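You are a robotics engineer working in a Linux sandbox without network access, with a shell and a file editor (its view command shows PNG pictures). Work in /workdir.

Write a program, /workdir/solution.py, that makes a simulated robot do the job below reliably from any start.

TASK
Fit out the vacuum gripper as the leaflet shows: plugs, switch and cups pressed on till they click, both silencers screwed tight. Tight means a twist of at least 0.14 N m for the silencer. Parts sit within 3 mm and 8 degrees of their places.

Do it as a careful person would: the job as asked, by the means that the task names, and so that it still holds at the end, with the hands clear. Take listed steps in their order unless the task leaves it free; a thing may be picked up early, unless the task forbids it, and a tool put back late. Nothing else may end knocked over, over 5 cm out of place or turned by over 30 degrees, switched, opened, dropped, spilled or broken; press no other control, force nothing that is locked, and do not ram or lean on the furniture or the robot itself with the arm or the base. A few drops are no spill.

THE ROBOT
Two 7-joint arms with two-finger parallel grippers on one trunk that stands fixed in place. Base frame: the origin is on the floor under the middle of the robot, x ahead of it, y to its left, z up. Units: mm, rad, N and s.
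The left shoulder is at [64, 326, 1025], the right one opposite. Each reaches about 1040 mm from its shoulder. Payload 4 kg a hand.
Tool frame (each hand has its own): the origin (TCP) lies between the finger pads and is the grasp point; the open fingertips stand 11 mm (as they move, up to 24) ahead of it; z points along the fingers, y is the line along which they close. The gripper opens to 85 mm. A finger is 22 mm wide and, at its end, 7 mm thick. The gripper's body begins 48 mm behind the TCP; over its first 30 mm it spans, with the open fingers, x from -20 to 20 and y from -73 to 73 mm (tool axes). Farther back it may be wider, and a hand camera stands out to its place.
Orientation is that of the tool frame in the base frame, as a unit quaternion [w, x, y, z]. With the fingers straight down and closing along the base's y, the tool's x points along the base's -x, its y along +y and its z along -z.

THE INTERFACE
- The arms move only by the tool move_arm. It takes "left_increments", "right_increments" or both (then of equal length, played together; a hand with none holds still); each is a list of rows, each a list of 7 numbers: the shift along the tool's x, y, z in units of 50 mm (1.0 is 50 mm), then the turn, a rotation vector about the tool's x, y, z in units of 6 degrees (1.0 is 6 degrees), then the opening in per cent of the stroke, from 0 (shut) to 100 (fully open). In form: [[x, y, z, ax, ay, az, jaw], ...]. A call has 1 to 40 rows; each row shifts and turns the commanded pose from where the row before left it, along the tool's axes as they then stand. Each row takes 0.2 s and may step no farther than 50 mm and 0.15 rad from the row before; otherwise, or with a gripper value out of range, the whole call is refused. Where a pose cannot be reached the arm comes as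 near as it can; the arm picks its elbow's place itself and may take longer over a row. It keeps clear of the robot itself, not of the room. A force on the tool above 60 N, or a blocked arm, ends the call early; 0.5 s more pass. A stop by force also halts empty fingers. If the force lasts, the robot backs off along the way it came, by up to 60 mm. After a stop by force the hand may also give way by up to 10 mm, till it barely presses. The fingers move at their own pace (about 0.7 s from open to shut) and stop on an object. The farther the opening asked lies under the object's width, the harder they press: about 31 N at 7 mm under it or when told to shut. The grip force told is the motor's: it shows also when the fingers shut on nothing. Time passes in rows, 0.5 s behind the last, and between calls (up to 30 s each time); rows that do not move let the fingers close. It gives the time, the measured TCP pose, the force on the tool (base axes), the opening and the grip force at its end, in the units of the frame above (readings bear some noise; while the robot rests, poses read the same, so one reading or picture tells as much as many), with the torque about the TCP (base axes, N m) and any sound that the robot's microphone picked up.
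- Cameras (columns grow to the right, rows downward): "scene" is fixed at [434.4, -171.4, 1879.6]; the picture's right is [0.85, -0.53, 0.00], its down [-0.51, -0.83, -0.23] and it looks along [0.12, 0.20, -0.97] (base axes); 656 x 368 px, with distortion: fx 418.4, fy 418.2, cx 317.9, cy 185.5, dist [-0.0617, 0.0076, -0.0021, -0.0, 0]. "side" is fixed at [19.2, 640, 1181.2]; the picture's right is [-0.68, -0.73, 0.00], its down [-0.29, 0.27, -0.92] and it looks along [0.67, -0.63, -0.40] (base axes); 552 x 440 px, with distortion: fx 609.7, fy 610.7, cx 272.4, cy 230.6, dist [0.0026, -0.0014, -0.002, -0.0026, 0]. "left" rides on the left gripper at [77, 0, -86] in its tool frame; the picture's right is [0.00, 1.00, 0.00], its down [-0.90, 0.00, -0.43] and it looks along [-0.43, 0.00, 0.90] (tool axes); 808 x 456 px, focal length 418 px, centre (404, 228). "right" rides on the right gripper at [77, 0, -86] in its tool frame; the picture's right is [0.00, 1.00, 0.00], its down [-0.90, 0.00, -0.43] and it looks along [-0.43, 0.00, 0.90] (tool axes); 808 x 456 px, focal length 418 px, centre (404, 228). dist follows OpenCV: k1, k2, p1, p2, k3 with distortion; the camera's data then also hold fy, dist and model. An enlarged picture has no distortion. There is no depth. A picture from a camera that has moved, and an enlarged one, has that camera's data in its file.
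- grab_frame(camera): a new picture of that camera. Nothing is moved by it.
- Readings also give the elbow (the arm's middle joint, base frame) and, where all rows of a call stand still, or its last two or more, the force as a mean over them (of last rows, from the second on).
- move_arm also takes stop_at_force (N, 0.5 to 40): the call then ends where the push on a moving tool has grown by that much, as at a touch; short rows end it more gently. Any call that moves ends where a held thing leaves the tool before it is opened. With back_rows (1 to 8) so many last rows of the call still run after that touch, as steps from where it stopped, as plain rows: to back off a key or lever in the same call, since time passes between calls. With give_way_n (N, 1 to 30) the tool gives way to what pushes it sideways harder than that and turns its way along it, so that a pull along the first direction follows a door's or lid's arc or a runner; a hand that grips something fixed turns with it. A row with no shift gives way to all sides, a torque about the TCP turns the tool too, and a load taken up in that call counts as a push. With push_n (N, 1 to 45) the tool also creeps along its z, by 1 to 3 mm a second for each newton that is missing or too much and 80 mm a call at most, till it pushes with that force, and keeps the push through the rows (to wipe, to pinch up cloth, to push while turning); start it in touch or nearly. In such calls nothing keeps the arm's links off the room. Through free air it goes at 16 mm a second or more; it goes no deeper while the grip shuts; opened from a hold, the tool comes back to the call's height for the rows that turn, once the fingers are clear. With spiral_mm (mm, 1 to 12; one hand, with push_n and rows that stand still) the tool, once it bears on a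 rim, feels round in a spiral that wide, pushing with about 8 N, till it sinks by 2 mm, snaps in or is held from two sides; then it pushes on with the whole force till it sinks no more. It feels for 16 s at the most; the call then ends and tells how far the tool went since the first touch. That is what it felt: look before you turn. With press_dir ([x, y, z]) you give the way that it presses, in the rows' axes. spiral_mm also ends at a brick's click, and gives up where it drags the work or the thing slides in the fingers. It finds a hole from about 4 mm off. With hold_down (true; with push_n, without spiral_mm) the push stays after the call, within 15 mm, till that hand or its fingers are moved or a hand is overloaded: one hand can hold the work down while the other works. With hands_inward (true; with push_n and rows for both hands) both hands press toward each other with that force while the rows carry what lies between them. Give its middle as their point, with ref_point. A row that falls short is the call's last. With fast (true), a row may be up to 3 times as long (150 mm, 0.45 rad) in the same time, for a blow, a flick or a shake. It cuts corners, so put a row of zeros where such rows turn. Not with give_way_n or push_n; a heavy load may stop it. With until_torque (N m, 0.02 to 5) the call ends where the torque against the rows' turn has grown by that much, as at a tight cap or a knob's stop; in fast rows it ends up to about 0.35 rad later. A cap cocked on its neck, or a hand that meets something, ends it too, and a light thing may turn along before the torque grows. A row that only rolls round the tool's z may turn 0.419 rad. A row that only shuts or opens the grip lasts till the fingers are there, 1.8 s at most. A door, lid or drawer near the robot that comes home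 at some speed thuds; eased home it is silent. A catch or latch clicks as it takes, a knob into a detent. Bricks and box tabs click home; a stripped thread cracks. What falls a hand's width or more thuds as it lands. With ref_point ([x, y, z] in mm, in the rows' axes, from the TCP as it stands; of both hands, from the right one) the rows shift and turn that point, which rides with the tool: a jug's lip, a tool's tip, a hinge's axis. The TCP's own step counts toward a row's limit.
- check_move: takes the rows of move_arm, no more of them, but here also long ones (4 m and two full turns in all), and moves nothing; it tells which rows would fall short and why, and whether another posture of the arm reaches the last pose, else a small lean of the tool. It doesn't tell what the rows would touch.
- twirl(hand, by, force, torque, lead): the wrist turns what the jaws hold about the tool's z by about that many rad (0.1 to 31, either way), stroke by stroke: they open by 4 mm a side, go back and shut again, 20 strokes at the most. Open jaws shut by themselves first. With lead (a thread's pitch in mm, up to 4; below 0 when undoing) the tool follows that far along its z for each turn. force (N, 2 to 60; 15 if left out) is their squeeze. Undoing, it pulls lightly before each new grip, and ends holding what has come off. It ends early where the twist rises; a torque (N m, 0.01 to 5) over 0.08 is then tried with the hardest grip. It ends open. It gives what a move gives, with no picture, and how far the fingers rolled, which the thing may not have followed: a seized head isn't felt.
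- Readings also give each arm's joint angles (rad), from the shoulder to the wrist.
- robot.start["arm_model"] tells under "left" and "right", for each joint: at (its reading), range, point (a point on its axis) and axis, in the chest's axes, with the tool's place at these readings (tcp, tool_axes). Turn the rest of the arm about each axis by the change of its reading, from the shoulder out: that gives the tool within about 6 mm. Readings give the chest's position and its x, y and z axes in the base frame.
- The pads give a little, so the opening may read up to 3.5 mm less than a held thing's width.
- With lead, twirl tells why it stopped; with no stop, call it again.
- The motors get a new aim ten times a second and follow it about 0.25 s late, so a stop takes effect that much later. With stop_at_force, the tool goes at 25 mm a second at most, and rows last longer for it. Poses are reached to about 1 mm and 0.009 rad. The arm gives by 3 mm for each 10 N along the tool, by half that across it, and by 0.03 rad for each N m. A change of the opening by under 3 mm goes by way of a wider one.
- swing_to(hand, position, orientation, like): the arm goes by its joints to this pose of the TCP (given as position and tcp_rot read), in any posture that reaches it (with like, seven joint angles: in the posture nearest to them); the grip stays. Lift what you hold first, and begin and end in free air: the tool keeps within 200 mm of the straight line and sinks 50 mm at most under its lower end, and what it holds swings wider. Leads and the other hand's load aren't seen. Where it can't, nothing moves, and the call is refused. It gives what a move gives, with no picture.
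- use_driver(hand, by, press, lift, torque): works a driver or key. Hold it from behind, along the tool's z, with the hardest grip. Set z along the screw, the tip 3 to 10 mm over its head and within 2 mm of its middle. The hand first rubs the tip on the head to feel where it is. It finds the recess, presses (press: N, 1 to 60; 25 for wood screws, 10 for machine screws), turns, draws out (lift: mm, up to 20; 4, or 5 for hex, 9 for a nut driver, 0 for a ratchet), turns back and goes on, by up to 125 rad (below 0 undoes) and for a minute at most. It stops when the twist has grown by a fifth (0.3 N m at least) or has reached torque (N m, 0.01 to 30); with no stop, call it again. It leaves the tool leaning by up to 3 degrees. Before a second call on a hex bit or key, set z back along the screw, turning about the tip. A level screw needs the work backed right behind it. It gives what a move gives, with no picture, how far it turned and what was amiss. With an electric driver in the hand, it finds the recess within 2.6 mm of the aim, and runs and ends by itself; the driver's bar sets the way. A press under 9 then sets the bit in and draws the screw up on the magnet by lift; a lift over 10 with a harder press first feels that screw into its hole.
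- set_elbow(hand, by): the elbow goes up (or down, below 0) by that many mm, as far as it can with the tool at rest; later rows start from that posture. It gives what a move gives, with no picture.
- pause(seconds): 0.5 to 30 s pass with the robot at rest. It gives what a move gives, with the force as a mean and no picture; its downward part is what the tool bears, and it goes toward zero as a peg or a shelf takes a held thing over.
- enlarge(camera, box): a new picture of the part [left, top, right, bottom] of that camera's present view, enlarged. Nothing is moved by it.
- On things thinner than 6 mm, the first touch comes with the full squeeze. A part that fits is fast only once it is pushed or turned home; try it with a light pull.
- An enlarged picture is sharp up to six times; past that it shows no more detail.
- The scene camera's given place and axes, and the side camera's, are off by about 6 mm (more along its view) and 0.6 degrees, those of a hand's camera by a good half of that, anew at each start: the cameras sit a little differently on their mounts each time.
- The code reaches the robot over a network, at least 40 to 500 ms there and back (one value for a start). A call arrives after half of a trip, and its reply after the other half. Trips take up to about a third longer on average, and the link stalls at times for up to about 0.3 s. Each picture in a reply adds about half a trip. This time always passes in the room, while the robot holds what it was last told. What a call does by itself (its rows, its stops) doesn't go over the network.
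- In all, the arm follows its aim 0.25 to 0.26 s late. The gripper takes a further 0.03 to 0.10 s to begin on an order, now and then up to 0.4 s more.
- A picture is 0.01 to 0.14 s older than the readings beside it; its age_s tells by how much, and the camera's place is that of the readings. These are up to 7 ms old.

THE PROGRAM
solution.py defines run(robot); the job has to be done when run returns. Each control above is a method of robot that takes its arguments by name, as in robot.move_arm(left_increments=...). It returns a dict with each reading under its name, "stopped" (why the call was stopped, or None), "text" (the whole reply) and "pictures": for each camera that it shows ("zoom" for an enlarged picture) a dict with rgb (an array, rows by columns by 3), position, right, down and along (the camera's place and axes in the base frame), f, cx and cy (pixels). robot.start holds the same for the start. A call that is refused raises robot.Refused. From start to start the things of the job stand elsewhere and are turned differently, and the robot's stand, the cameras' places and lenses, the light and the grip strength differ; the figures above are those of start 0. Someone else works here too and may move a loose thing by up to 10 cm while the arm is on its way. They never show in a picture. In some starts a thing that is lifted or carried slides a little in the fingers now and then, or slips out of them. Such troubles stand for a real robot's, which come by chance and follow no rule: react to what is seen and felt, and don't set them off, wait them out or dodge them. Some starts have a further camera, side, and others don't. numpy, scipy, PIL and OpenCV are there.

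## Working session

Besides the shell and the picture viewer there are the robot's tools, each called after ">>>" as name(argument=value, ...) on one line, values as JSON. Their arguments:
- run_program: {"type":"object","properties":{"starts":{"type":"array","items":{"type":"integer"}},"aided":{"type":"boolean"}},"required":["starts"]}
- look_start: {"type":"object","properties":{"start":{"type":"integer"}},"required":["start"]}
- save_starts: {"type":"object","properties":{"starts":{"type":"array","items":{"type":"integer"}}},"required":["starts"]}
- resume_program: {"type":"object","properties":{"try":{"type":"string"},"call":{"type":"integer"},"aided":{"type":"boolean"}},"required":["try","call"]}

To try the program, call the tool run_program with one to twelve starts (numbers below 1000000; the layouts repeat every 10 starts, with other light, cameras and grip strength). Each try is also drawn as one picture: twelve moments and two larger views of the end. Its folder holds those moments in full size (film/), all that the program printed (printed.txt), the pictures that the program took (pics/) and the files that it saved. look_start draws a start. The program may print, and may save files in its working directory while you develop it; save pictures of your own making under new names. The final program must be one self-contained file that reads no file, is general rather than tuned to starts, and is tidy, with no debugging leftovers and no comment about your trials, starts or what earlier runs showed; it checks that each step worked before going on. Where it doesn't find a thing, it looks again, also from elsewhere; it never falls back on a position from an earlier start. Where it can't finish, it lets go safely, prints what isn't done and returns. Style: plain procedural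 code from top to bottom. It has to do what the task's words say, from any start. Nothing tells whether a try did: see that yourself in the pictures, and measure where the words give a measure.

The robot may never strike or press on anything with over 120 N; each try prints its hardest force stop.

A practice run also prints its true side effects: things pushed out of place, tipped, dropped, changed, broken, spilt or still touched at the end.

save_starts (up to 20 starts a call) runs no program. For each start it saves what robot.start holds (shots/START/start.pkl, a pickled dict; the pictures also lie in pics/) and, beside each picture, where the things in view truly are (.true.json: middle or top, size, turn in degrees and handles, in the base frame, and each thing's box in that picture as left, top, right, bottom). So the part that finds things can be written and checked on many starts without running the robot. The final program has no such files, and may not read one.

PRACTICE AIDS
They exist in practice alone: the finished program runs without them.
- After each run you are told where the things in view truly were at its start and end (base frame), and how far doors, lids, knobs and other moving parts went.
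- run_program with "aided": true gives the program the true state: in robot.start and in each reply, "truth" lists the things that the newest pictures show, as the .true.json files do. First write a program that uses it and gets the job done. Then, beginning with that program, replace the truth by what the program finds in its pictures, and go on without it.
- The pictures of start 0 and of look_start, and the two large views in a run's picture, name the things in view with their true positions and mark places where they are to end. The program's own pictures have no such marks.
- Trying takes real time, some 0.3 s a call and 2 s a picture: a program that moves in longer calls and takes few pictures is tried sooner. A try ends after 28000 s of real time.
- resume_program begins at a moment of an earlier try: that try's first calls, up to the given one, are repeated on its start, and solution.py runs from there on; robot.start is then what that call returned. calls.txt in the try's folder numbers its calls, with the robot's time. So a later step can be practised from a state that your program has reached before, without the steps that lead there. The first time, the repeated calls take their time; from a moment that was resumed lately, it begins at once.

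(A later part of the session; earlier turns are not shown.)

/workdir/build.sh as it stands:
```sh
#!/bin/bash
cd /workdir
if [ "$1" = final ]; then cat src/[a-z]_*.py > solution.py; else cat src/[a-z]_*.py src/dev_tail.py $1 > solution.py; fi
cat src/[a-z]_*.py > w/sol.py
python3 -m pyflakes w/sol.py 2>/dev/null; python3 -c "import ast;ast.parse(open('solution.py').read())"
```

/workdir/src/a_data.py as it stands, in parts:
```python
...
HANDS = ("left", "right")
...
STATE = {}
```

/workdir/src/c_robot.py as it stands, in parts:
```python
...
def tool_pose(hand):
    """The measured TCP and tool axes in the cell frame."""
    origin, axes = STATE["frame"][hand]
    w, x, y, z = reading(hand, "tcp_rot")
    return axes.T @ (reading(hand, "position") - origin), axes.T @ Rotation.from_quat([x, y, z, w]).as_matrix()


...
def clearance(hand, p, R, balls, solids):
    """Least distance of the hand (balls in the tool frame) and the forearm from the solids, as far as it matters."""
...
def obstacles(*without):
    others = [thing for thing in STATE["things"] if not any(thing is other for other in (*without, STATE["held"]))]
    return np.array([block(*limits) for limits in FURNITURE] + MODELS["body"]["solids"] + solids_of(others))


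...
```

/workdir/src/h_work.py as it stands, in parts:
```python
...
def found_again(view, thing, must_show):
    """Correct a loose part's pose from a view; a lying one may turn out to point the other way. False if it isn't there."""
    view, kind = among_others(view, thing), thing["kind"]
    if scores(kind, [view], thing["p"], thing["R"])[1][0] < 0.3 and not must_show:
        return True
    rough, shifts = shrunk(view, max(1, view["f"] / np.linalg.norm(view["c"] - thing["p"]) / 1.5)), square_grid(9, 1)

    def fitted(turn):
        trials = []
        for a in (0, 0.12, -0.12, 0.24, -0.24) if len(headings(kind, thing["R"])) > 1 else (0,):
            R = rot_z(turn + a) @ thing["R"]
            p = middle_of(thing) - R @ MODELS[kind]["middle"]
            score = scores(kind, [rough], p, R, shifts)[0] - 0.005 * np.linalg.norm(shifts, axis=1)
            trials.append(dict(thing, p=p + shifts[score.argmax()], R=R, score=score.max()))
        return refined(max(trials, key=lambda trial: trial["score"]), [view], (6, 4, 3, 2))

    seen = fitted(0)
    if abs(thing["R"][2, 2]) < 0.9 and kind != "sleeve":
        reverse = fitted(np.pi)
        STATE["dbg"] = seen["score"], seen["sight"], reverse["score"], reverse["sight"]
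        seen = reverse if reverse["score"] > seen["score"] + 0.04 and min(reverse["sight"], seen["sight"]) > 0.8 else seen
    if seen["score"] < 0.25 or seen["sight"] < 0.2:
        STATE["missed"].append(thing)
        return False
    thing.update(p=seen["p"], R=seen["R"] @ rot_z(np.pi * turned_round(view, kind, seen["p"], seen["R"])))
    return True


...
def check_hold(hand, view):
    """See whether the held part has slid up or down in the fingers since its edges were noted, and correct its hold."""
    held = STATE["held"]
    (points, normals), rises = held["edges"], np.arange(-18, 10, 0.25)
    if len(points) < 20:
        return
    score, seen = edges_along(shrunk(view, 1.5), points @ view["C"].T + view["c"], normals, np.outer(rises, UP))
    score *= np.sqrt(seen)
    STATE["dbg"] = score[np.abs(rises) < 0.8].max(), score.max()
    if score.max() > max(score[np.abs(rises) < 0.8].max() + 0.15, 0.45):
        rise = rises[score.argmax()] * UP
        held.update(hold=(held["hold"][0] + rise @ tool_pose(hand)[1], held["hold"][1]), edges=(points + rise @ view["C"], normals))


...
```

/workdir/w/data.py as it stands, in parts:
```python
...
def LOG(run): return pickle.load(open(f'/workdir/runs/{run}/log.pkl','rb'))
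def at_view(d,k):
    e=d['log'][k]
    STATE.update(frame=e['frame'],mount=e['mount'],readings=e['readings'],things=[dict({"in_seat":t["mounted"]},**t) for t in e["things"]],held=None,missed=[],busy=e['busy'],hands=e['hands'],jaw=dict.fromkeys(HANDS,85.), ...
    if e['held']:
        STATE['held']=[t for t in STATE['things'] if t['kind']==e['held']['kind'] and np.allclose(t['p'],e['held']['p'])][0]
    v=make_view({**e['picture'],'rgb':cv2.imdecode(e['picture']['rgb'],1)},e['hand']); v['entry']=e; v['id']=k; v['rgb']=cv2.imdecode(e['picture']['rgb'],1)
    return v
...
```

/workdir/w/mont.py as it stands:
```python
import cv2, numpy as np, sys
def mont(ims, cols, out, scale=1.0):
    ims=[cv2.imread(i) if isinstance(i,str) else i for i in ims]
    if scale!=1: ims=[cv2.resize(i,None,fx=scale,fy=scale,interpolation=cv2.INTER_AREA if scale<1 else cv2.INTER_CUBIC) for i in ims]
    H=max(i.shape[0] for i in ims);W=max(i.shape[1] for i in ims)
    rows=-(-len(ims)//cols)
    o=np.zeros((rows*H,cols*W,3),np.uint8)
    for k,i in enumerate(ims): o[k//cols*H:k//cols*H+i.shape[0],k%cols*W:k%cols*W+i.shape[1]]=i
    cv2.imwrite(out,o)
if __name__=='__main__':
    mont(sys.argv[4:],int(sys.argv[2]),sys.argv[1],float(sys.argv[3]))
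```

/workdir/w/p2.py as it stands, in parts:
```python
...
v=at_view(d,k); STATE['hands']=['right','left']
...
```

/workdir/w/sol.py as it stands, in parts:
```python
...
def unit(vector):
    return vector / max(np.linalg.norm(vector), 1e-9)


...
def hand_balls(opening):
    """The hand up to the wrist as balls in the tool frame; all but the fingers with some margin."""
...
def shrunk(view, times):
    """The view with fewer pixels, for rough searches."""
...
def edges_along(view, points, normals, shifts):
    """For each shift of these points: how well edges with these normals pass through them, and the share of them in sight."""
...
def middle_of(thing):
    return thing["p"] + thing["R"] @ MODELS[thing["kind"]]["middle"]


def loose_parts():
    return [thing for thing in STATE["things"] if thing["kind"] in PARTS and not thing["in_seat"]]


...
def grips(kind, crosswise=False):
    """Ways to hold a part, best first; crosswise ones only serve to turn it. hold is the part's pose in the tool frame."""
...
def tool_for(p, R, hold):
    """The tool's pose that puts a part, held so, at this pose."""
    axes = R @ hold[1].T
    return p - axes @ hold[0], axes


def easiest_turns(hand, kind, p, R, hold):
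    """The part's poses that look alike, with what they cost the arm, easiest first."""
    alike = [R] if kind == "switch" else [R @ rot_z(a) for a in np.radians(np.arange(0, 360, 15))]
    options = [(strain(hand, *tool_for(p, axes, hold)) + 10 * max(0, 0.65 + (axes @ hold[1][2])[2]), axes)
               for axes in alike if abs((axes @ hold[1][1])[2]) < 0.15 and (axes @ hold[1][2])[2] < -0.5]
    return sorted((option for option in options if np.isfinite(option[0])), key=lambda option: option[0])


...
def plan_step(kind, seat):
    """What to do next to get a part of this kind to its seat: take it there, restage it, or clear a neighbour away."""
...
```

```bash
cd /workdir; cat src/z_run.py src/dev_tail.py; cat w/f1.py w/p2.py w/data.py
```

```text
# ---------------------------------------------------------------- the job

def clear_the_view():
    """Raise both hands to their resting places."""
    for hand in HANDS:
        set_frame(hand, np.zeros(3), np.eye(3))
        p, R = tool_pose(hand)
        move(hand, p + UP * max(0, 1120 - p[2]))
    for hand in HANDS + HANDS:
        if np.linalg.norm(tool_pose(hand)[0] - rest_pose(hand)[0]) > 10:
            swing(hand, *rest_pose(hand))


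def work(steps):
    """Take the steps in order, striking each off when it is done."""
    while steps:
        kind, seat, mouth = steps[0]
        thing = fit_part(kind, np.array(seat, float), mouth - seat[2])
        if not thing or kind == "silencer" and not screw_tight(thing):
            return
        steps.pop(0)


def do_job(steps):
    clear_the_view()
    views = find_body()
    if views:
        survey(views, refit=True)
        work(steps)


def wind_up():
    """Put down what is still held, and take the hand out of the way."""
    hand = STATE["busy"]
    if STATE["held"]:
        set_down(hand, upright_goals(STATE["held"]))
    elif hand and tool_pose(hand)[0][2] < CRUISE:
        set_jaw(hand, min(reading(hand, "opening") + 10, 85))
        nudge(hand, UP * (CRUISE - tool_pose(hand)[0][2]), step=8, stop_at_force=10)
    if hand:
        park(hand)


def run(robot):
    STATE.update(robot=robot, readings=dict(robot.start), sounds=[], things=[], doubts=[], missed=[], busy=None, held=None, hands=[],
                 stale=False, fresh=True, aim={}, frame={}, jaw=dict.fromkeys(HANDS, 85.0), mount=dict.fromkeys(HANDS, np.zeros(6)))
    steps = list(STEPS)
    for stage in (lambda: do_job(steps), wind_up):
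        try:
            stage()
        except Exception as error:
            print("Had to break off:", repr(error))
    print("Not done: " + ", ".join(step[0] for step in steps) if steps else "Done.")


# ================= DEV ONLY =================
import pickle, time, traceback
np.set_printoptions(precision=2, suppress=True, linewidth=200)
DEVLOG = []
TRACE = []
def tr(*a):
    TRACE.append(' '.join(str(x) for x in a).replace('np.float64', ''))
def note(*a):
    tr('>>', *a)
def short(R): return 'y%.0f l%.0f' % (np.degrees(np.arctan2(R[0, 1], -R[1, 1])), np.degrees(np.arcsin(np.clip(R[2, 0], -1, 1))))
_call = call
CAP = [3700]
class Capped(BaseException): pass
def call(control, **kw):
    if STATE['readings']['t'] - STATE['robot'].start['t'] + 0.3 * STATE.get('n', 0) * (STATE['robot'].start['t'] == 0) > CAP[0]: raise Capped('time cap')
    try:
        r = _call(control, **kw)
    except Exception as e:
        tr('  !!', control, 'refused', str(e)[:300]); raise
    STATE['n'] = STATE.get('n', 0) + 1
    if control in ('move_arm', 'swing_to', 'twirl', 'set_elbow'):
        h = kw.get('hand') or ('left' if 'left_increments' in kw else 'right')
        p, R = tool_pose(h); A = STATE['frame'][h][1]
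        o = {k: v for k, v in kw.items() if 'increments' not in k and k not in ('hand', 'position', 'orientation', 'like', 'press_dir')}
        e = {k: (v[:110] if isinstance(v, str) else v) for k, v in r.items() if v is not None and not k.startswith(('left_', 'right_', 'chest', 'text', 'pictures', 'truth', 'stopped in', 'stops so')) and 'allow' not in k and k != 't'}
        if 'stopped' in e: e['stopped'] = e['stopped'].replace('stopped in ', '').replace('the force on the tool changed by as much as was asked', 'TOUCH').split('; the comm')[0]
        extra = ' dq %s' % np.round(np.array(r[h + '_joint angles']) - kw['like'], 2) if control == 'swing_to' else ' F %s T %s' % (np.round(A.T @ r[h + '_ft_force'], 1), np.round(A.T @ r[h + '_wrist_torque'], 2))
        tr('  #%d t%.1f %s %s' % (STATE['n'], r['t'], control[:2], h[0]), np.round(p, 1), short(R), 'op', r[h + '_opening'], 'g%.0f' % r[h + '_finger_force'], extra, o or '', e or '')
    elif r.get('heard'): tr('  heard', r['heard'])
    return r
_make_view = make_view
def make_view(picture, hand=None):
    v = _make_view(picture, hand)
    v['id'] = len(DEVLOG)
    tr('  view', v['id'], 'call', STATE.get('n'))
    DEVLOG.append(dict(picture={**picture, 'rgb': cv2.imencode('.jpg', picture['rgb'], [cv2.IMWRITE_JPEG_QUALITY, 97, cv2.IMWRITE_JPEG_SAMPLING_FACTOR, cv2.IMWRITE_JPEG_SAMPLING_FACTOR_444])[1]}, hand=hand, n=STATE.get('n'), frame=dict(STATE['frame']), mount=dict(STATE['mount']),
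                       readings={k: x for k, x in STATE['readings'].items() if k.startswith(('left_', 'right_')) or k in ('t', 'truth')},
                       things=[dict(t) for t in STATE['things']], held=STATE['held'] and dict(STATE['held']), busy=STATE['busy'], hands=list(STATE['hands'])))
    return v
def true_near(kind, p, hand):
    o, A = STATE['frame'][hand]; best = None
    for t in STATE['readings'].get('truth') or []:
        if kind in t['name'] and 'centre' in t:
            c = A.T @ (np.array(t['centre']) - o)
            if best is None or np.linalg.norm(c - p) < np.linalg.norm(best[0] - p): best = (c, t.get('tilt'))
    return '' if best is None else 'TRUE-EST %s tilt %s' % (np.round(best[0] - p, 1), best[1])
def wrap(name, after):
    f = globals()[name]
    def g(*a, **k):
        before = STATE.get('held') and dict(STATE['held'])
        r = f(*a, **k)
        try: after(r, before, *a, **k)
        except Exception: tr(traceback.format_exc())
        return r
    globals()[name] = g
_fit_edges = fit_edges
def fit_edges(shape, views, arrange, spread, reaches, x=None):
    x, met = _fit_edges(shape, views, arrange, spread, reaches, x)
    STATE['met'] = met
    if len(spread) == 10: tr('  calib', len(views), x, 'met %.2f' % met)
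    return x, met
_refined = refined
def refined(*a, **k):
    STATE['last'] = _refined(*a, **k); return STATE['last']
_scores = scores
def scores(*a, **k):
    STATE['lastscores'] = _scores(*a, **k); return STATE['lastscores']
wrap('spot_body', lambda r, b, v: tr('  spot', r[0], r[1]))
wrap('find_things', lambda r, b, v: note('things', len(v), 'views; missing', {k: missing(k) for k in PARTS if missing(k)}, ' '.join('%s%s%s:%.2f' % (t['kind'][:3], t['p'][:2].round().astype(int), '' if t['R'][2, 2] > .9 else 'L', merit(t)) for t in STATE['things'] if not t['mounted'])))
wrap('plan_step', lambda r, b, kind, seat: note('PLAN call', STATE['n'], kind, seat, r and (r['thing']['kind'], r['thing']['p'].round(), r['hand'], r['grip']['family'], r['grip']['hold'][0].round(1), 'c%.1f' % r['cost'], 'seat' if r['to_seat'] else 'STAGE %s' % r['goal'][0].round())))
wrap('found_again', lambda r, b, v, t, c: note('found', r, t['kind'], t['p'].round(1), 'score %.2f sight %.2f' % (STATE['last']['score'], STATE['last']['sight']), true_near(t['kind'], middle_of(t), v['hand'])))
wrap('neighbours_stay', lambda r, b, v, t: r or note('NEIGHBOUR MOVED', STATE['lastscores'][0].max(), STATE['lastscores'][1].mean()))
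def _mh(r, b, hand, v, **k):
    t = STATE['held']; p, R = held_pose(hand, t['hold']); p0, R0 = held_pose(hand, b['hold'])
    at, axes = tool_pose(hand)
    sc = [edges_along(shrunk(v, 2), e['edges'][0] @ axes.T + at, e['edges'][1], np.zeros((1, 3)))[0][0] if len(e['edges'][0]) >= 20 else -1 for e in (b, t)]
    d = t['hold'][0] - b['hold'][0]
    note('hold n%d %.2f' % (len(b['edges'][0]), sc[0]), true_near(t['kind'], p0 + R0 @ MODELS[t['kind']]['middle'], hand), *(('SLID %.2f' % sc[1], d.round(1), 'turn %.1f' % np.degrees(rotvec(t['hold'][1] @ b['hold'][1].T))[1], true_near(t['kind'], p + R @ MODELS[t['kind']]['middle'], hand)) if d.any() else ()))
wrap('check_hold', _mh)
wrap('body_shift', lambda r, b, *a: note('shift', r[:2], 'met %.2f' % STATE['met']))
wrap('press_home', lambda r, b, hand, p, R, depth: note('home', r, 'depth', depth, 'off', (tool_pose(hand)[0] - p).round(1), STATE['sounds']))
wrap('height_in_seat', lambda r, b, hand, kind, seat, d: note('rise', r, 'score %.2f' % STATE['lastscores'][0].max(), true_near(kind, seat + MODELS[kind]['middle'], hand)))
wrap('twist', lambda r, b, *a: tr('     twist %.3f' % r))
wrap('plan_strokes', lambda r, b, t: note('STROKES call', STATE['n'], r and (r['hand'], r['grip']['family'], r['grip']['hold'][0].round(1), r['sweep'])))
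wrap('screw_tight', lambda r, b, t: note('SCREWED', r, t['p']))
wrap('still_held', lambda r, b, h: r or not b or note('LOST', b['kind']))
wrap('caught', lambda r, b, h: note('caught', r))
wrap('pick', lambda r, b, p: r or note('PICK FAILED'))
wrap('travel', lambda r, b, *a: r or note('TRAVEL FAILED'))
def snapshot():
    STATE['snaps'].append((STATE['n'], pickle.dumps({k: v for k, v in STATE.items() if k not in ('robot', 'snaps', 'doubts', 'readings', 'last', 'lastscores')})))
_fit_part = fit_part
def fit_part(*a):
    snapshot(); return _fit_part(*a)
_screw = screw_tight
def screw_tight(*a):
    snapshot(); return _screw(*a)
def loud(name):
    f = globals()[name]
    def g(*a):
        try: return f(*a)
        except Exception:
            print(traceback.format_exc()[-1500:]); tr(traceback.format_exc()); raise
    globals()[name] = g
loud('do_job'); loud('wind_up')
_run = run
def run(robot):
    t0 = time.process_time()
    STATE['snaps'] = []
    try:
        _run(robot)
    except (Exception, Capped):
        print(traceback.format_exc()[-1500:]); tr(traceback.format_exc())
    finally:
        print('cpu %.0f calls %d views %d t %.0f' % (time.process_time() - t0, STATE.get('n', 0), len(DEVLOG), STATE['readings']['t']), {k: sum(k in x for x in TRACE) for k in ('PLAN call', 'STAGE', 'LOST', 'SLID', 'FAILED', 'NEIGHBOUR', '>> things', 'spiral_mm', 'home None', 'home part') if any(k in x for x in TRACE)})
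        open('trace.txt', 'w').write('\n'.join(TRACE) + '\n')
        pickle.dump(dict(log=DEVLOG, frame=STATE['frame'], mount=STATE['mount'], snaps=STATE['snaps']), open('log.pkl', 'wb'))
from data import *
for run in sys.argv[1:]:
    d=LOG(run); L=d['log']
    for k in first_holds(d):
        t0=L[k]['held']
        if abs(t0['R'][2,2])>.9 or t0['kind']=='sleeve': continue
        for j in (k-2,k-1):
            v=at_view(d,j); t=min((t for t in STATE['things'] if t['kind']==t0['kind']),key=lambda t:np.linalg.norm(t['p']-t0['p']))
            STATE['dbg']=(); r=found_again(v,t,j==k-1)
            o,A=STATE['frame'][v['hand']]; tr=[A.T@(np.array(u['centre'])-o)-middle_of(t) for u in L[j]['readings'].get('truth',[]) if t['kind'] in u['name'] and 'centre' in u]
            print(run[-3:],t['kind'],j,r,np.array(STATE['dbg']),min(tr,key=np.linalg.norm).round(1) if tr else '')
from data import *
d=LOG('020_start122'); k=len(d['log'])-1
v=at_view(d,k); STATE['hands']=['right','left']
print([(t['kind'],t['p'].round(),t['R'][:,2].round(2)) for t in STATE['things'] if t['kind'] in('plug','leaflet')])
P=np.array([-30,123,-50.])
for h in HANDS: print(h,shoulder_in_cell(h),np.linalg.norm((shoulder_in_cell(h)-P)[:2]))
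import sys; sys.path.insert(0,'/workdir/w')
import sol
from sol import *
import pickle,time,os
from mont import mont
np.set_printoptions(precision=2, suppress=True, linewidth=200)
def load(run, frame=None, mount=None, which=None):
    d=pickle.load(open(f'/workdir/runs/{run}/log.pkl','rb'))
    STATE.update(frame=frame or d['frame'], mount=mount or d['mount'], things=[], missed=[], held=None, busy=None, jaw=dict.fromkeys(HANDS,85.))
    views=[]
    for k,e in enumerate(d['log']):
        if which is not None and k not in which: views.append(None); continue
        STATE['readings']=e['readings']
        v=make_view({**e['picture'],'rgb':cv2.imdecode(e['picture']['rgb'],1)},e['hand']); v['entry']=e; v['id']=k; v['rgb']=cv2.imdecode(e['picture']['rgb'],1)
        if not e['hand']: place_camera(v,STATE['frame']['right'],np.zeros(6))
        views.append(v)
    return d,views
def bgr(v): return np.ascontiguousarray(v['rgb'][...,::-1])
def overlay(v,items,scale=1,im=None):
    im=cv2.resize(bgr(v),None,fx=scale,fy=scale,interpolation=cv2.INTER_CUBIC) if im is None else im
    for shape,p,R,*c in items:
        pts,_=whole_outline(v,shape,p,R)
        for q in (project(v,pts@R.T+p)+.5)*scale-.5:
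            if abs(q).max()<1e4: cv2.circle(im,tuple(int(round(a)) for a in q),0 if scale<2 else 1,c[0] if c else (0,255,255),-1)
    return im
def rectify(v,x0,x1,y0,y1,z,s):
    X,Y=np.meshgrid(np.arange(x0,x1,1/s),np.arange(y1,y0,-1/s))
    return cv2.remap(bgr(v),project(v,np.dstack([X,Y,np.full_like(X,z)])).astype(np.float32),None,cv2.INTER_CUBIC)
def load11(i):
    fr,mo=pickle.load(open('/workdir/w/cal011.pkl','rb'))[i]
    if i not in (0,2,3): fr['left']=fr['right']
    return load(f'011_start{i}',fr,mo)
def grid(im,x0,x1,y0,y1,s,step):
    for x in range(int(np.ceil(x0/step))*step,int(x1),step):
        cv2.line(im,(int((x-x0)*s),0),(int((x-x0)*s),8),(0,0,255),1); cv2.putText(im,str(x),(int((x-x0)*s)+2,18),0,.35,(0,0,255))
    for y in range(int(np.ceil(y0/step))*step,int(y1),step):
        cv2.line(im,(0,int((y1-y)*s)),(8,int((y1-y)*s)),(0,0,255),1); cv2.putText(im,str(y),(10,int((y1-y)*s)+4),0,.35,(0,0,255))
    return im
def ray(v,px): return unit(v['C']@np.r_[(np.array(px)-v['centre'])/v['f'],1])
def tri(lines):
    A=sum(np.eye(3)-np.outer(d,d) for c,d in lines); b=sum((np.eye(3)-np.outer(d,d))@c for c,d in lines)
    P=np.linalg.solve(A,b); return P,max(np.linalg.norm(np.cross(P-c,d)) for c,d in lines)
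NAMES={'plug':'plug','switch':'switch','pin':'pin','cartridge':'cartridge','silencer':'silencer','sleeve':'sleeve','cup':'cup'}
def truth(d,which=None):
    o,A=STATE['frame']['right']; out=[]
    for e in (d['log'] if which is None else [d['log'][k] for k in which]):
        for t in e['readings'].get('truth',[]):
            k=[n for n in NAMES if n in t['name']]
            if not k or 'centre' not in t: continue
            c=A.T@(np.array(t['centre'])-o)
            if not any(u['kind']==k[0] and np.linalg.norm(u['c']-c)<5 for u in out): out.append(dict(kind=k[0],c=c,tilt=t.get('tilt'),foot=t['foot_top_z'][0]-790,yaw=t['yaw']))
    return out
def LOG(run): return pickle.load(open(f'/workdir/runs/{run}/log.pkl','rb'))
def at_view(d,k):
    e=d['log'][k]
    STATE.update(frame=e['frame'],mount=e['mount'],readings=e['readings'],things=[dict({"in_seat":t["mounted"]},**t) for t in e["things"]],held=None,missed=[],busy=e['busy'],hands=e['hands'],jaw=dict.fromkeys(HANDS,85.),fresh=False)
    if e['held']:
        STATE['held']=[t for t in STATE['things'] if t['kind']==e['held']['kind'] and np.allclose(t['p'],e['held']['p'])][0]
    v=make_view({**e['picture'],'rgb':cv2.imdecode(e['picture']['rgb'],1)},e['hand']); v['entry']=e; v['id']=k; v['rgb']=cv2.imdecode(e['picture']['rgb'],1)
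    return v
def crop(im,v,P,half,scale=1):
    c=((project(v,P[None])[0]+.5)*scale).astype(int); h=int(half*scale)
    im=cv2.copyMakeBorder(im,h,h,h,h,cv2.BORDER_CONSTANT); c=np.clip(c,0,[im.shape[1]-2*h,im.shape[0]-2*h])
    return im[c[1]:c[1]+2*h,c[0]:c[0]+2*h]
def first_holds(d):
    return [k for k,e in enumerate(d['log']) if e['held'] and not d['log'][k-1]['held']]
```

```bash
cd /workdir; ls runs | tail -45; sed -i 's/print(run\[-3:\],t\[.kind.\],j,r,/print(run[-3:],t["kind"],j,r,"along %.2f down %.2f"%(abs(t["R"][:,2]@unit(v["c"]-middle_of(t))),unit(v["c"]-middle_of(t))[2]),/' w/f1.py; cd w; time python3 f1.py $(ls ../runs | grep -E "^0(19|20|18|17)_")
```

```text
006_start7
007_start7
008_start0
008_start7
009_start7
010_start7
011_start0
011_start1
011_start2
011_start3
011_start4
011_start5
011_start6
011_start7
011_start8
011_start9
012_start2
012_start7
013_start2
015_start2
016_start7
017_start7
018_start7
019_start100
019_start101
019_start102
019_start103
019_start104
019_start105
019_start106
019_start107
019_start108
019_start109
019_start110
019_start115
020_start120
020_start121
020_start122
020_start123
020_start124
020_start125
020_start126
020_start127
020_start128
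020_start129
100 switch 26 True along 0.30 down 0.96 [0.66 1.   0.28 1.  ] 
100 switch 27 True along 0.51 down 0.86 [0.66 1.   0.14 1.  ] 
100 switch 29 True along 0.14 down 0.99 [0.7  1.   0.37 1.  ] 
100 switch 30 True along 0.23 down 0.97 [0.6  1.   0.23 1.  ] 
100 cartridge 58 True along 0.70 down 0.73 [] [-0.8  0.3 -0.3]
100 cartridge 59 True along 0.98 down 0.21 [0.56 1.   0.09 1.  ] [ 0.4  0.  -0.3]
101 pin 71 True along 0.59 down 0.82 [0.83 0.49 0.76 0.78] [ 1.1 -0.3  0.2]
101 pin 72 True along 0.90 down 0.43 [0.71 1.   0.82 1.  ] [8.9 2.6 0.2]Traceback (most recent call last):
  File "/workdir/w/f1.py", line 3, in <module>
    d=LOG(run); L=d['log']
  File "/workdir/w/data.py", line 53, in LOG
    def LOG(run): return pickle.load(open(f'/workdir/runs/{run}/log.pkl','rb'))
                                     ~~~~^^^^^^^^^^^^^^^^^^^^^^^^^^^^^^^^^^^^^
FileNotFoundError: [Errno 2] No such file or directory: '/workdir/runs/019_start102/log.pkl'

real	0m4.158s
user	0m4.074s
sys	0m0.324s
```

```bash
cd /workdir/w; time python3 f1.py $(ls ../runs/0{19,20}_*/log.pkl | cut -d/ -f3)
```

```text
100 switch 26 True along 0.30 down 0.96 [0.66 1.   0.28 1.  ] 
100 switch 27 True along 0.51 down 0.86 [0.66 1.   0.14 1.  ] 
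100 switch 29 True along 0.14 down 0.99 [0.7  1.   0.37 1.  ] 
100 switch 30 True along 0.23 down 0.97 [0.6  1.   0.23 1.  ] 
100 cartridge 58 True along 0.70 down 0.73 [] [-0.8  0.3 -0.3]
100 cartridge 59 True along 0.98 down 0.21 [0.56 1.   0.09 1.  ] [ 0.4  0.  -0.3]
101 pin 71 True along 0.59 down 0.82 [0.83 0.49 0.76 0.78] [ 1.1 -0.3  0.2]
101 pin 72 True along 0.90 down 0.43 [0.71 1.   0.82 1.  ] [8.9 2.6 0.2]
108 switch 19 True along 0.07 down 1.00 [0.68 1.   0.09 1.  ] 
108 switch 20 True along 0.12 down 0.99 [0.61 1.   0.07 1.  ] 
109 plug 45 True along 0.07 down 1.00 [0.8 1.  0.4 1. ] [ 0.1  0.3 -0.1]
109 plug 46 True along 0.12 down 0.99 [0.74 1.   0.31 1.  ] [ 0.3  0.6 -0.1]
110 plug 34 True along 0.12 down 0.99 [0.8  1.   0.44 1.  ] [-0.1  0.9 -0.3]
110 plug 35 True along 0.22 down 0.98 [0.75 1.   0.38 1.  ] [-0.1  0.7 -0.3]
110 plug 37 True along 0.69 down 0.72 [] [-0.1  1.6 -0.3]
110 plug 38 True along 0.97 down 0.22 [0.84 1.   0.5  1.  ] [ 1.  -0.6 -0.3]
110 switch 53 True along 0.29 down 0.96 [0.69 1.   0.33 1.  ] 
110 switch 54 True along 0.49 down 0.87 [0.75 1.   0.08 0.96] 
110 switch 56 True along 0.14 down 0.99 [0.63 1.   0.36 1.  ] 
110 switch 57 True along 0.25 down 0.97 [0.63 1.   0.32 1.  ] 
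120 switch 29 True along 0.28 down 0.96 [0.73 1.   0.3  1.  ] 
120 switch 30 True along 0.48 down 0.88 [0.72 1.   0.09 1.  ] 
120 switch 34 True along 0.14 down 0.99 [0.69 1.   0.34 1.  ] 
120 switch 35 True along 0.23 down 0.97 [0.62 1.   0.25 1.  ] 
123 silencer 61 True along 0.29 down 0.96 [0.61 1.   0.83 1.  ] [ 0.  -0.3  0.3]
123 silencer 62 True along 0.45 down 0.90 [0.53 1.   0.81 1.  ] [-0.2 -0.3  0.3]
123 silencer 66 True along 0.70 down 0.71 [] [-5.  -5.8  0.3]
123 silencer 67 True along 0.97 down 0.26 [0.41 1.   0.52 1.  ] [-0.7 -3.6  0.3]
123 silencer 92 True along 0.65 down 0.75 [0.78 0.43 0.41 0.37] [ 1.8 -0.3 -0.4]
123 silencer 93 True along 0.93 down 0.34 [0.72 1.   0.63 1.  ] [ 0.9  1.1 -0.4]
125 switch 36 True along 0.32 down 0.95 [0.64 1.   0.1  1.  ] 
125 switch 37 True along 0.54 down 0.84 [0.69 1.   0.16 1.  ] 
125 switch 40 True along 0.59 down 0.81 [0.56 0.47 0.56 0.38] 
125 switch 41 True along 0.88 down 0.47 [0.58 1.   0.27 1.  ] 
125 pin 64 True along 0.26 down 0.96 [0.68 1.   0.54 1.  ] [-0.9  0.6  0.2]
125 pin 65 True along 0.52 down 0.87 [0.75 1.   0.7  1.  ] [-0.7 -0.4  0.2]
125 pin 74 True along 0.29 down 0.96 [0.76 1.   0.69 1.  ] [-0.8 -0.5  0.2]
125 pin 75 True along 0.50 down 0.88 [0.8  1.   0.68 1.  ] [-0.7 -0.3  0.2]
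125 pin 84 True along 0.32 down 0.95 [0.65 1.   0.69 1.  ] [-5.   4.5  0.2]
125 pin 85 True along 0.59 down 0.82 [0.74 1.   0.77 1.  ] [-5.5  4.5  0.2]
125 pin 89 True along 0.33 down 0.95 [0.64 1.   0.68 1.  ] [ 0.1 -0.8  0.2]
125 pin 90 True along 0.55 down 0.85 [0.72 1.   0.82 1.  ] [ 0.  -0.2  0.2]
125 pin 93 True along 0.30 down 0.97 [0.77 1.   0.64 1.  ] [-0.2 -0.9  0.2]
125 pin 94 True along 0.48 down 0.89 [0.81 1.   0.66 1.  ] [-0.5 -0.8  0.2]
125 pin 97 True along 0.58 down 0.82 [0.6  0.44 0.61 0.65] [-4.7 -5.8  0.2]
125 pin 98 True along 0.91 down 0.42 [0.65 1.   0.7  1.  ] [ -0.6 -10.    0.2]
125 pin 117 True along 0.32 down 0.94 [0.85 1.   0.61 1.  ] [-1.  -0.7  0.2]
125 pin 118 True along 0.59 down 0.81 [0.87 1.   0.67 1.  ] [-0.8 -0.3  0.2]
126 switch 22 True along 0.30 down 0.95 [0.77 1.   0.17 1.  ] 
126 switch 23 True along 0.48 down 0.88 [0.82 1.   0.28 1.  ] 
126 switch 26 True along 0.07 down 1.00 [0.62 1.   0.4  1.  ] 
126 switch 27 True along 0.12 down 0.99 [0.77 1.   0.32 1.  ] 
126 pin 62 True along 0.33 down 0.94 [0.74 1.   0.63 1.  ] [ 1.3 -0.7  0.2]
126 pin 63 True along 0.60 down 0.81 [0.9  1.   0.71 1.  ] [1.3 0.1 0.2]
126 pin 66 True along 0.17 down 0.99 [0.74 1.   0.6  1.  ] [ 0.6 -0.2  0.2]
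126 pin 67 True along 0.32 down 0.96 [0.79 1.   0.62 1.  ] [ 0.7 -0.   0.2]
126 pin 71 True along 0.33 down 0.94 [0.8  1.   0.66 1.  ] [1.1 0.1 0.2]
126 pin 72 True along 0.60 down 0.80 [0.89 1.   0.64 1.  ] [0.5 0.2 0.2]
126 pin 75 True along 0.08 down 1.00 [0.75 1.   0.59 1.  ] [ 1.  -1.3  0.2]
126 pin 76 True along 0.15 down 1.00 [0.83 1.   0.52 1.  ] [ 1.  -0.7  0.2]
126 pin 95 True along 0.34 down 0.94 [0.78 1.   0.68 1.  ] [1.1 0.5 0.2]
126 pin 96 True along 0.61 down 0.81 [0.9  1.   0.73 1.  ] [0.5 0.8 0.2]
126 pin 99 True along 0.16 down 0.99 [0.75 1.   0.63 1.  ] [ 0.6 -1.5  0.2]
126 pin 100 True along 0.33 down 0.96 [0.77 1.   0.63 1.  ] [ 0.7 -0.8  0.2]
128 switch 37 True along 0.09 down 1.00 [0.63 1.   0.08 1.  ] 
128 switch 38 True along 0.16 down 0.99 [0.64 1.   0.08 1.  ] 
129 pin 63 True along 0.34 down 0.94 [0.75 1.   0.59 1.  ] [-0.8  0.4 -0.1]
129 pin 64 True along 0.58 down 0.82 [0.82 1.   0.72 1.  ] [-1.   0.7 -0.1]
129 pin 67 True along 0.20 down 0.98 [0.77 1.   0.62 1.  ] [-1.5 -0.1 -0.1]
129 pin 68 True along 0.32 down 0.96 [0.69 1.   0.47 1.  ] [-1.4  0.4 -0.1]
real	0m24.900s
user	0m23.435s
sys	0m2.082s
```

```bash
cd /workdir; python3 - <<'E'
import re
f='src/h_work.py'; s=open(f).read()
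old=s[s.index("    seen = fitted(0)\n"):s.index("    if seen[\"score\"] < 0.25 or seen[\"sight\"] < 0.2:")]
new='''    seen = fitted(0)
    sideways_on = abs(thing["R"][:, 2] @ unit(view["c"] - middle_of(thing))) < 0.7
    if abs(thing["R"][2, 2]) < 0.9 and kind != "sleeve" and sideways_on:
        reverse = fitted(np.pi)
        seen = reverse if reverse["score"] > seen["score"] + 0.01 and min(reverse["sight"], seen["sight"]) > 0.8 else seen
'''
s=s.replace(old,new)
s=s.replace('''    STATE["dbg"] = score[np.abs(rises) < 0.8].max(), score.max()\n''','')
open(f,'w').write(s)
f='src/dev_tail.py'; s=open(f).read()
s=s.replace("""    at, axes = tool_pose(hand)
    sc = [edges_along(shrunk(v, 2), e['edges'][0] @ axes.T + at,""","""    sc = [edges_along(shrunk(v, 1.5), e['edges'][0] @ v['C'].T + v['c'],""")
open(f,'w').write(s)
E
./build.sh; cat w/t4.py w/t8.py w/h11.py; cd w; cat >> p2.py <<'E'
STATE['held']=None
t0=time.time()
for i in range(4):
    plan=plan_step('plug',np.array([-45,-2,2.]))
    print(plan and (plan['hand'],plan['grip']['family'],plan['grip']['hold'][0],plan['cost'],plan['to_seat'],plan['goal'][0],plan['goal'][1][:,2]),time.time()-t0)
    if not plan or plan['to_seat']: break
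    plan['thing'].update(p=plan['goal'][0],R=plan['goal'][1])
E
python3 p2.py
```

```text
from data import *
import sys
for i in map(int,sys.argv[1:]):
    d,vs=load11(i); T=truth(d)
    vs=[v for v in vs if v['hand'] and v['entry']['frame'][v['hand']][0].any()]
    use=vs[-6:]+vs[:1]
    t=time.time(); found=find_things(use); print('start',i,'%.1fs'%(time.time()-t))
    line=[]
    for th in STATE['things']:
        m=middle_of(th)
        if th['kind'] not in PARTS: continue
        e=min([np.linalg.norm(u['c']-m) for u in T if u['kind']==th['kind']]+[99])
        if e>2.5 or merit(th)<.62 or th['kind']=='pin': line.append('%s %.2f e%.1f'%(th['kind'][:3],merit(th),e)+(' %s z%s'%(m.round(),th['R'][:,2].round(1)) if e>2.5 else ''))
    print('  ',' | '.join(line))
    rest=[f for f in found if not clashes(f)]
    print('   missing',{k:missing(k) for k in PARTS if missing(k)},'best rest',[(f['kind'],float(round(merit(f),2)),middle_of(f).round().tolist()) for f in sorted(rest,key=lambda f:-merit(f))[:3]])
    pickle.dump(STATE['things'],open(f'/workdir/w/things{i}.pkl','wb'))
    mont([overlay(v,[(MODELS[t['kind']]['shape'],t['p'],t['R']) for t in STATE['things']]) for v in use[:6]],2,f'/workdir/w/s{i}.png')
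from data import *
rng=np.random.default_rng(int(sys.argv[1])); T0=time.time(); LIM=float(sys.argv[2])
cal=pickle.load(open('/workdir/w/cal011.pkl','rb'))
cases=[(k,j) for k in PARTS for j in range(1,len(resting_ways(k)))]
if len(sys.argv)>3: cases=[c for c in cases if c[0]=="switch" and (c[1]==5)==(sys.argv[3]=="u")]
rng.shuffle(cases)
for kind,j in itertools.cycle(cases):
    if time.time()-T0>LIM: break
    j=int(j); i=int(rng.integers(10)); fr,mo=cal[i]
    things=[dict(t,in_seat=False) for t in pickle.load(open(f'things{i}.pkl','rb'))]
    STATE.update(frame=fr,mount=mo,things=things,held=None,busy='right',hands=['right','left'] if i in(0,2,3) else ['right'])
    n=[s[0] for s in STEPS].index(kind)
    for k,seat,_ in STEPS[:n]:
        t=[t for t in loose_parts() if t['kind']==k][0]; t.update(p=np.array(seat,float),R=np.eye(3),mounted=True,in_seat=True)
    same=[t for t in things if t['kind']==kind]
    STATE['things']=[t for t in things if t['kind']!=kind]
    onbody=rng.random()<0.4
    for _ in range(999):
        at=np.r_[rng.uniform([-110,-60],[110,60]) if onbody else rng.uniform([-300,-190],[330,170]),0]
        lv=ground(at[None])[0]
        R=rot_z(rng.uniform(0,7))@resting_ways(kind)[j]; p=resting_place(kind,R,at,lv)
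        if (lv==0)==onbody and gap(np.c_[MODELS[kind]['points']@R.T+p+UP*.5,np.zeros(len(MODELS[kind]['points']))],obstacles())>0 and gap(np.array([[*(at[:2]),lv+8,3]]),obstacles())>0: break
    th=new_thing(kind,p,R); STATE['things'].append(th); out=[]; t=time.time(); ok=False
    for _ in range(6):
        pl=plan_step(kind,np.array(STEPS[n][1],float))
        if not pl: out.append('NO PLAN'); break
        out.append('%s%s%s'%('' if pl['thing'] is th else '['+pl['thing']['kind']+']',pl['hand'][0],pl['grip']['family']))
        pl['thing']['p'],pl['thing']['R']=pl['goal']; pl['thing']['p'][2]=resting_place(pl['thing']['kind'],pl['goal'][1],at,TABLE)[2]
        if pl['to_seat']: ok=True; break
    print('ok  ' if ok else 'FAIL',i,kind,j,np.r_[at[:2],lv].round(),R[:,2].round(1),' '.join(out),'%.0fs'%(time.time()-t),flush=True)
from data import *
res={}
def fixpose(v,h,rel):
    # make the logged tool pose agree with the camera's
    o,A=STATE['frame'][h]; R=v['C']@rel[1].T; p=v['c']-R@rel[0]
    x,y,z,w=Rotation.from_matrix(A@R).as_quat()
    STATE['readings']=dict(STATE['readings'],**{h+'_position':o+A@p,h+'_tcp_rot':[w,x,y,z]})
for run in sys.argv[2:]:
    d=LOG('020_start'+run); L=d['log']; refs=[]; rel={}
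    for k in first_holds(d):
        if k+1>=len(L) or not L[k+1]['held']: continue
        v=at_view(d,k); h=v['hand']; p,R=tool_pose(h); rel.setdefault(h,((v['c']-p)@R,R.T@v['C'])); fixpose(v,h,rel[h])
        note_edges(h,v); t=STATE['held']; refs.append((k,h,t['kind'],t['hold'],t['edges'],t['width']))
    for k,h,kind,hold,edges,w in refs:
        for k2,h2,kind2,hold2,_,w2 in refs:
            if (h,kind,w)!=(h2,kind2,w2) or (sys.argv[1]=='same')!=(k==k2): continue
            ang=np.degrees(np.arccos(np.clip(hold[1][:,2]@hold2[1][:,2],-1,1)))
            if ang>25: continue
            v=at_view(d,k2+1); fixpose(v,h,rel[h]); t=STATE['held']; t.update(hold=hold,edges=edges); check_hold(h,v)
            m=MODELS[kind]['middle']; c=lambda H:H[0]+H[1]@m
            err=c(t['hold'])-c(hold2); ea=np.degrees(np.arccos(np.clip(t['hold'][1][:,2]@hold2[1][:,2],-1,1)))
            if k!=k2 or t['hold'] is not hold or STATE['dbg'][0]<.45: print(run,kind,k,k2,'n%d'%len(edges[0]),'%.2f %.2f'%STATE['dbg'],'true',(c(hold2)-c(hold))[[0,2]].round(1),'%.0f'%ang,'SLID' if t['hold'] is not hold else '    ','err',err[[0,2]].round(1),'%.0f'%ea,flush=True)
[('plug', array([ 50., -50.,   2.]), array([0., 0., 1.])), ('leaflet', array([-62., 169., -50.]), array([-0.,  0.,  1.])), ('plug', array([-30., 120., -42.]), array([ 0.99,  0.17, -0.01]))]
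left [-366.1  -658.98  235.13] 851.1556720752785
right [ 294.63 -658.9   234.62] 846.614819703892
None 11.977638244628906
```

```bash
cd /workdir/w; cat > p3.py <<'E'
from data import *
d=LOG('020_start122'); k=len(d['log'])-1
v=at_view(d,k); STATE['hands']=['right','left']; STATE['held']=None
th=[t for t in loose_parts() if t['kind']=='plug'][0]
lf=[t for t in STATE['things'] if t['kind']=='leaflet'][0]; print(lf['p'],lf['R'][:,0])
solids=obstacles(th)
seen=set()
for cw in (False,True):
  for g in grips('plug',cw):
    for h in HANDS:
        key=(cw,h,g['family'])
        if key in seen: continue
        seen.add(key)
        turns=easiest_turns(h,'plug',th['p'],th['R'],g['hold'])
        out=[]
        for e,axes in turns:
            at,R=tool_for(th['p'],axes,g['hold'])
            out.append('e%.1f z%s c%.1f'%(e,R[:,2].round(2),clearance(h,at,R,hand_balls(g['width']),solids)))
        if out: print(key,g['hold'][0].round(1),out)
E
python3 p3.py
```

```text
[-61.71 169.03 -49.98] [ 1.   -0.01  0.  ]
(True, 'left', ('ends', 1)) [ 0.  15.  15.7] ['e0.7 z[-0.13  0.7  -0.71] c-23.2', 'e2.5 z[-0.15  0.85 -0.5 ] c-37.8']
(True, 'right', ('ends', 1)) [ 0.  15.  15.7] ['e0.7 z[-0.1   0.49 -0.87] c-10.4', 'e1.2 z[-0.13  0.7  -0.71] c-23.2', 'e2.4 z[-0.15  0.85 -0.5 ] c-37.8']
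(True, 'left', ('ends', -1)) [  0.  -15.   15.7] ['e0.6 z[-0.13  0.7  -0.71] c-22.0', 'e2.2 z[-0.15  0.85 -0.5 ] c-27.1']
(True, 'right', ('ends', -1)) [  0.  -15.   15.7] ['e0.2 z[-0.1   0.49 -0.87] c-16.0', 'e1.2 z[-0.13  0.7  -0.71] c-22.0', 'e1.7 z[-0.15  0.85 -0.5 ] c-27.1']
```

```bash
cd /workdir/w; (python3 t4.py 0 1 2 3 4 > t4a.txt 2>&1 &) ; python3 t4.py 5 6 7 8 9 > t4b.txt 2>&1; sleep 15; cat t4a.txt t4b.txt
```

```text
start 0 38.5s
   pin 0.67 e1.0 | pin 0.65 e1.2 | plu 0.49 e1.0
   missing {} best rest [('pin', 0.35, [-218.0, 143.0, -27.0]), ('pin', 0.33, [-36.0, -219.0, -27.0]), ('pin', 0.33, [-95.0, -154.0, -27.0])]
start 1 25.6s
   swi 0.82 e99.0 [450.  30. -32.] z[ 0. -0.  1.] | pin 0.72 e0.8 | pin 0.65 e1.0
   missing {} best rest [('pin', 0.37, [156.0, 224.0, -27.0]), ('pin', 0.37, [98.0, -77.0, -27.0]), ('pin', 0.35, [52.0, -173.0, -27.0])]
start 2 30.8s
   swi 0.70 e99.0 [235.  90. -32.] z[0. 0. 1.] | pin 0.65 e1.5 | pin 0.62 e1.7
   missing {} best rest [('pin', 0.45, [242.0, -127.0, -27.0]), ('pin', 0.42, [-293.0, -163.0, -27.0]), ('pin', 0.42, [-298.0, -193.0, -27.0])]
start 3 41.5s
   swi 0.65 e99.0 [190.  46. -32.] z[0. 0. 1.] | sil 0.61 e1.2 | pin 0.66 e1.4 | pin 0.48 e98.9 [-86. -93. -44.] z[-1.  0. -0.]
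   missing {} best rest [('pin', 0.43, [-14.0, -174.0, -27.0]), ('pin', 0.4, [241.0, -84.0, -38.0]), ('pin', 0.39, [-129.0, 36.0, -44.0])]
start 4 31.5s
   swi 0.72 e99.0 [ 343. -115.  -32.] z[ 0. -0.  1.] | plu 0.58 e1.2 | pin 0.76 e1.6 | pin 0.67 e1.6
   missing {} best rest [('pin', 0.41, [-229.0, 126.0, -27.0]), ('pin', 0.4, [339.0, -140.0, -27.0]), ('pin', 0.33, [-296.0, -200.0, -27.0])]
start 5 54.1s
   swi 0.65 e99.0 [  91. -104.  -32.] z[ 0. -0.  1.] | car 0.62 e0.9 | pin 0.59 e0.6 | pin 0.67 e1.2
   missing {} best rest [('pin', 0.5, [85.0, -114.0, -44.0]), ('pin', 0.42, [195.0, -192.0, -27.0]), ('pin', 0.41, [110.0, -91.0, -44.0])]
start 6 29.4s
   swi 0.60 e99.0 [ 207. -134.  -29.] z[-0.1 -1.   0. ] | pin 0.75 e1.4 | pin 0.67 e0.8
   missing {} best rest [('pin', 0.27, [-110.0, -103.0, -27.0]), ('pin', 0.26, [216.0, -158.0, -27.0]), ('sleeve', 0.21, [-33.0, -79.0, -35.0])]
start 7 22.7s
   swi 0.70 e99.0 [ 194. -156.  -32.] z[-0. -0.  1.] | pin 0.80 e0.9 | pin 0.67 e0.3
   missing {} best rest [('pin', 0.35, [219.0, 237.0, -27.0]), ('pin', 0.29, [-287.0, -146.0, -27.0]), ('pin', 0.28, [-118.0, -212.0, -27.0])]
start 8 51.4s
   swi 0.68 e99.0 [248. -28. -36.] z[ 1.  0. -0.] | sle 0.59 e0.6 | pin 0.68 e1.4 | pin 0.57 e1.3
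   missing {} best rest [('pin', 0.49, [-58.0, 80.0, -44.0]), ('pin', 0.48, [-215.0, 111.0, -44.0]), ('pin', 0.47, [-170.0, 121.0, -44.0])]
start 9 52.4s
   swi 0.70 e99.0 [ 349. -116.  -32.] z[ 0. -0.  1.] | sle 0.62 e1.4 | sil 0.56 e1.5 | pin 0.53 e1.4 | pin 0.48 e1.4
   missing {} best rest [('pin', 0.45, [67.0, 79.0, -44.0]), ('pin', 0.45, [-127.0, 45.0, -44.0]), ('pin', 0.42, [-257.0, -88.0, -38.0])]
```

```bash
cd /workdir/w; mkdir -p /tmp/v3 && cat src_v3/[a-z]_*.py > /tmp/v3/sol.py && sed 's#/workdir/w.)#/tmp/v3'"'"'); sys.path.append("/workdir/w")#' data.py > /tmp/v3/data.py && sed 's#/workdir/w/things#/tmp/v3/things#; s#/workdir/w/s{#/tmp/v3/s{#' t4.py > /tmp/v3/t4.py; head -2 /tmp/v3/data.py; cd /tmp/v3; (python3 t4.py 3 9 > a.txt 2>&1 &); cd /workdir/w; python3 t8.py 11 150; cat /tmp/v3/a.txt
```

```text
import sys; sys.path.insert(0,'/tmp/v3'); sys.path.append("/workdir/w")
import sol
ok   8 switch 1 [196.  51. -50.] [-0.4  0.9  0. ] r(1, -90) r(1, -34) 5s
ok   3 cup 1 [  73. -105.  -50.] [ 0.8 -0.6  0.2] r(0, 30) 1s
ok   8 switch 5 [-62. -56.   0.] [ 0. -0. -1.] r(1, 135) r(1, 90) r(1, 52) r(1, 0) 21s
ok   8 silencer 1 [-7. 49.  0.] [ 0.2 -1.   0. ] r('ends', 1) r(0, -38) 1s
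ok   7 plug 2 [-75.  60.   0.] [-0.  0. -1.] r(0, 145) r(0, 90) r(0, -38) 14s
ok   3 cartridge 1 [229. -22. -44.] [0.6 0.8 0. ] r('ends', -1) l(0, 38) r(0, 20) 8s
ok   6 switch 4 [50. -1.  0.] [-1.   0.3  0. ] r(0, -38) 1s
ok   7 sleeve 1 [-41. -29.   0.] [0.8 0.5 0. ] r('ends', -1) r(0, -38) 5s
ok   3 switch 3 [10. 19.  0.] [ 0.1 -1.   0. ] l(0, 38) 0s
ok   9 cup 2 [ 284. -136.  -50.] [-0.  0. -1.] r(0, 135) r(0, 52) 3s
ok   1 switch 2 [195. 132. -50.] [0.8 0.6 0. ] r(1, 52) r(2, 0) 3s
ok   1 silencer 2 [-78. -31.   0.] [ 0.  0. -1.] r(0, 135) r(0, 90) r(0, 45) 6s
ok   7 pin 1 [ 101. -132.  -50.] [-0.9 -0.3  0. ] r(0, 45) r(0, 0) 2s
ok   0 plug 1 [ 24. -32.   0.] [1.  0.3 0. ] r(0, -90) l(0, 38) 5s
ok   6 switch 1 [ -78. -143.  -50.] [0.8 0.6 0. ] r(1, -90) r(1, -45) r(0, 0) 7s
ok   1 cup 1 [67. 31.  0.] [-0.3  0.9  0.2] r(0, 70) r(0, 45) 3s
ok   0 switch 5 [-19.   6.   0.] [-0. -0. -1.] r(1, 135) r(1, 90) r(1, 52) 48s
ok   7 silencer 1 [-138.  163.  -50.] [0.8 0.6 0. ] r(0, -90) r(0, -38) 3s
ok   6 plug 2 [-282. -134.  -50.] [-0. -0. -1.] r(0, 145) r('ends', 1) r(0, -45) r(0, 0) 18s
start 3 41.5s
   swi 0.68 e99.0 [190.  46. -32.] z[0. 0. 1.] | sil 0.61 e1.2 | pin 0.66 e1.4 | pin 0.48 e98.9 [-86. -93. -44.] z[-1.  0. -0.]
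   missing {} best rest [('pin', 0.43, [-14.0, -174.0, -27.0]), ('pin', 0.41, [-6.0, -94.0, -44.0]), ('pin', 0.4, [241.0, -84.0, -38.0])]
start 9 63.4s
   swi 0.70 e99.0 [ 349. -116.  -32.] z[ 0. -0.  1.] | sle 0.62 e1.4 | sil 0.56 e1.5 | pin 0.53 e1.4 | pin 0.48 e1.4
   missing {} best rest [('pin', 0.45, [67.0, 79.0, -44.0]), ('pin', 0.45, [-127.0, 45.0, -44.0]), ('pin', 0.42, [-257.0, -88.0, -38.0])]
```

```bash
cd /workdir; ./build.sh; rm -rf w/src_v4; cp -r src w/src_v4
```

```text
(no output)
```

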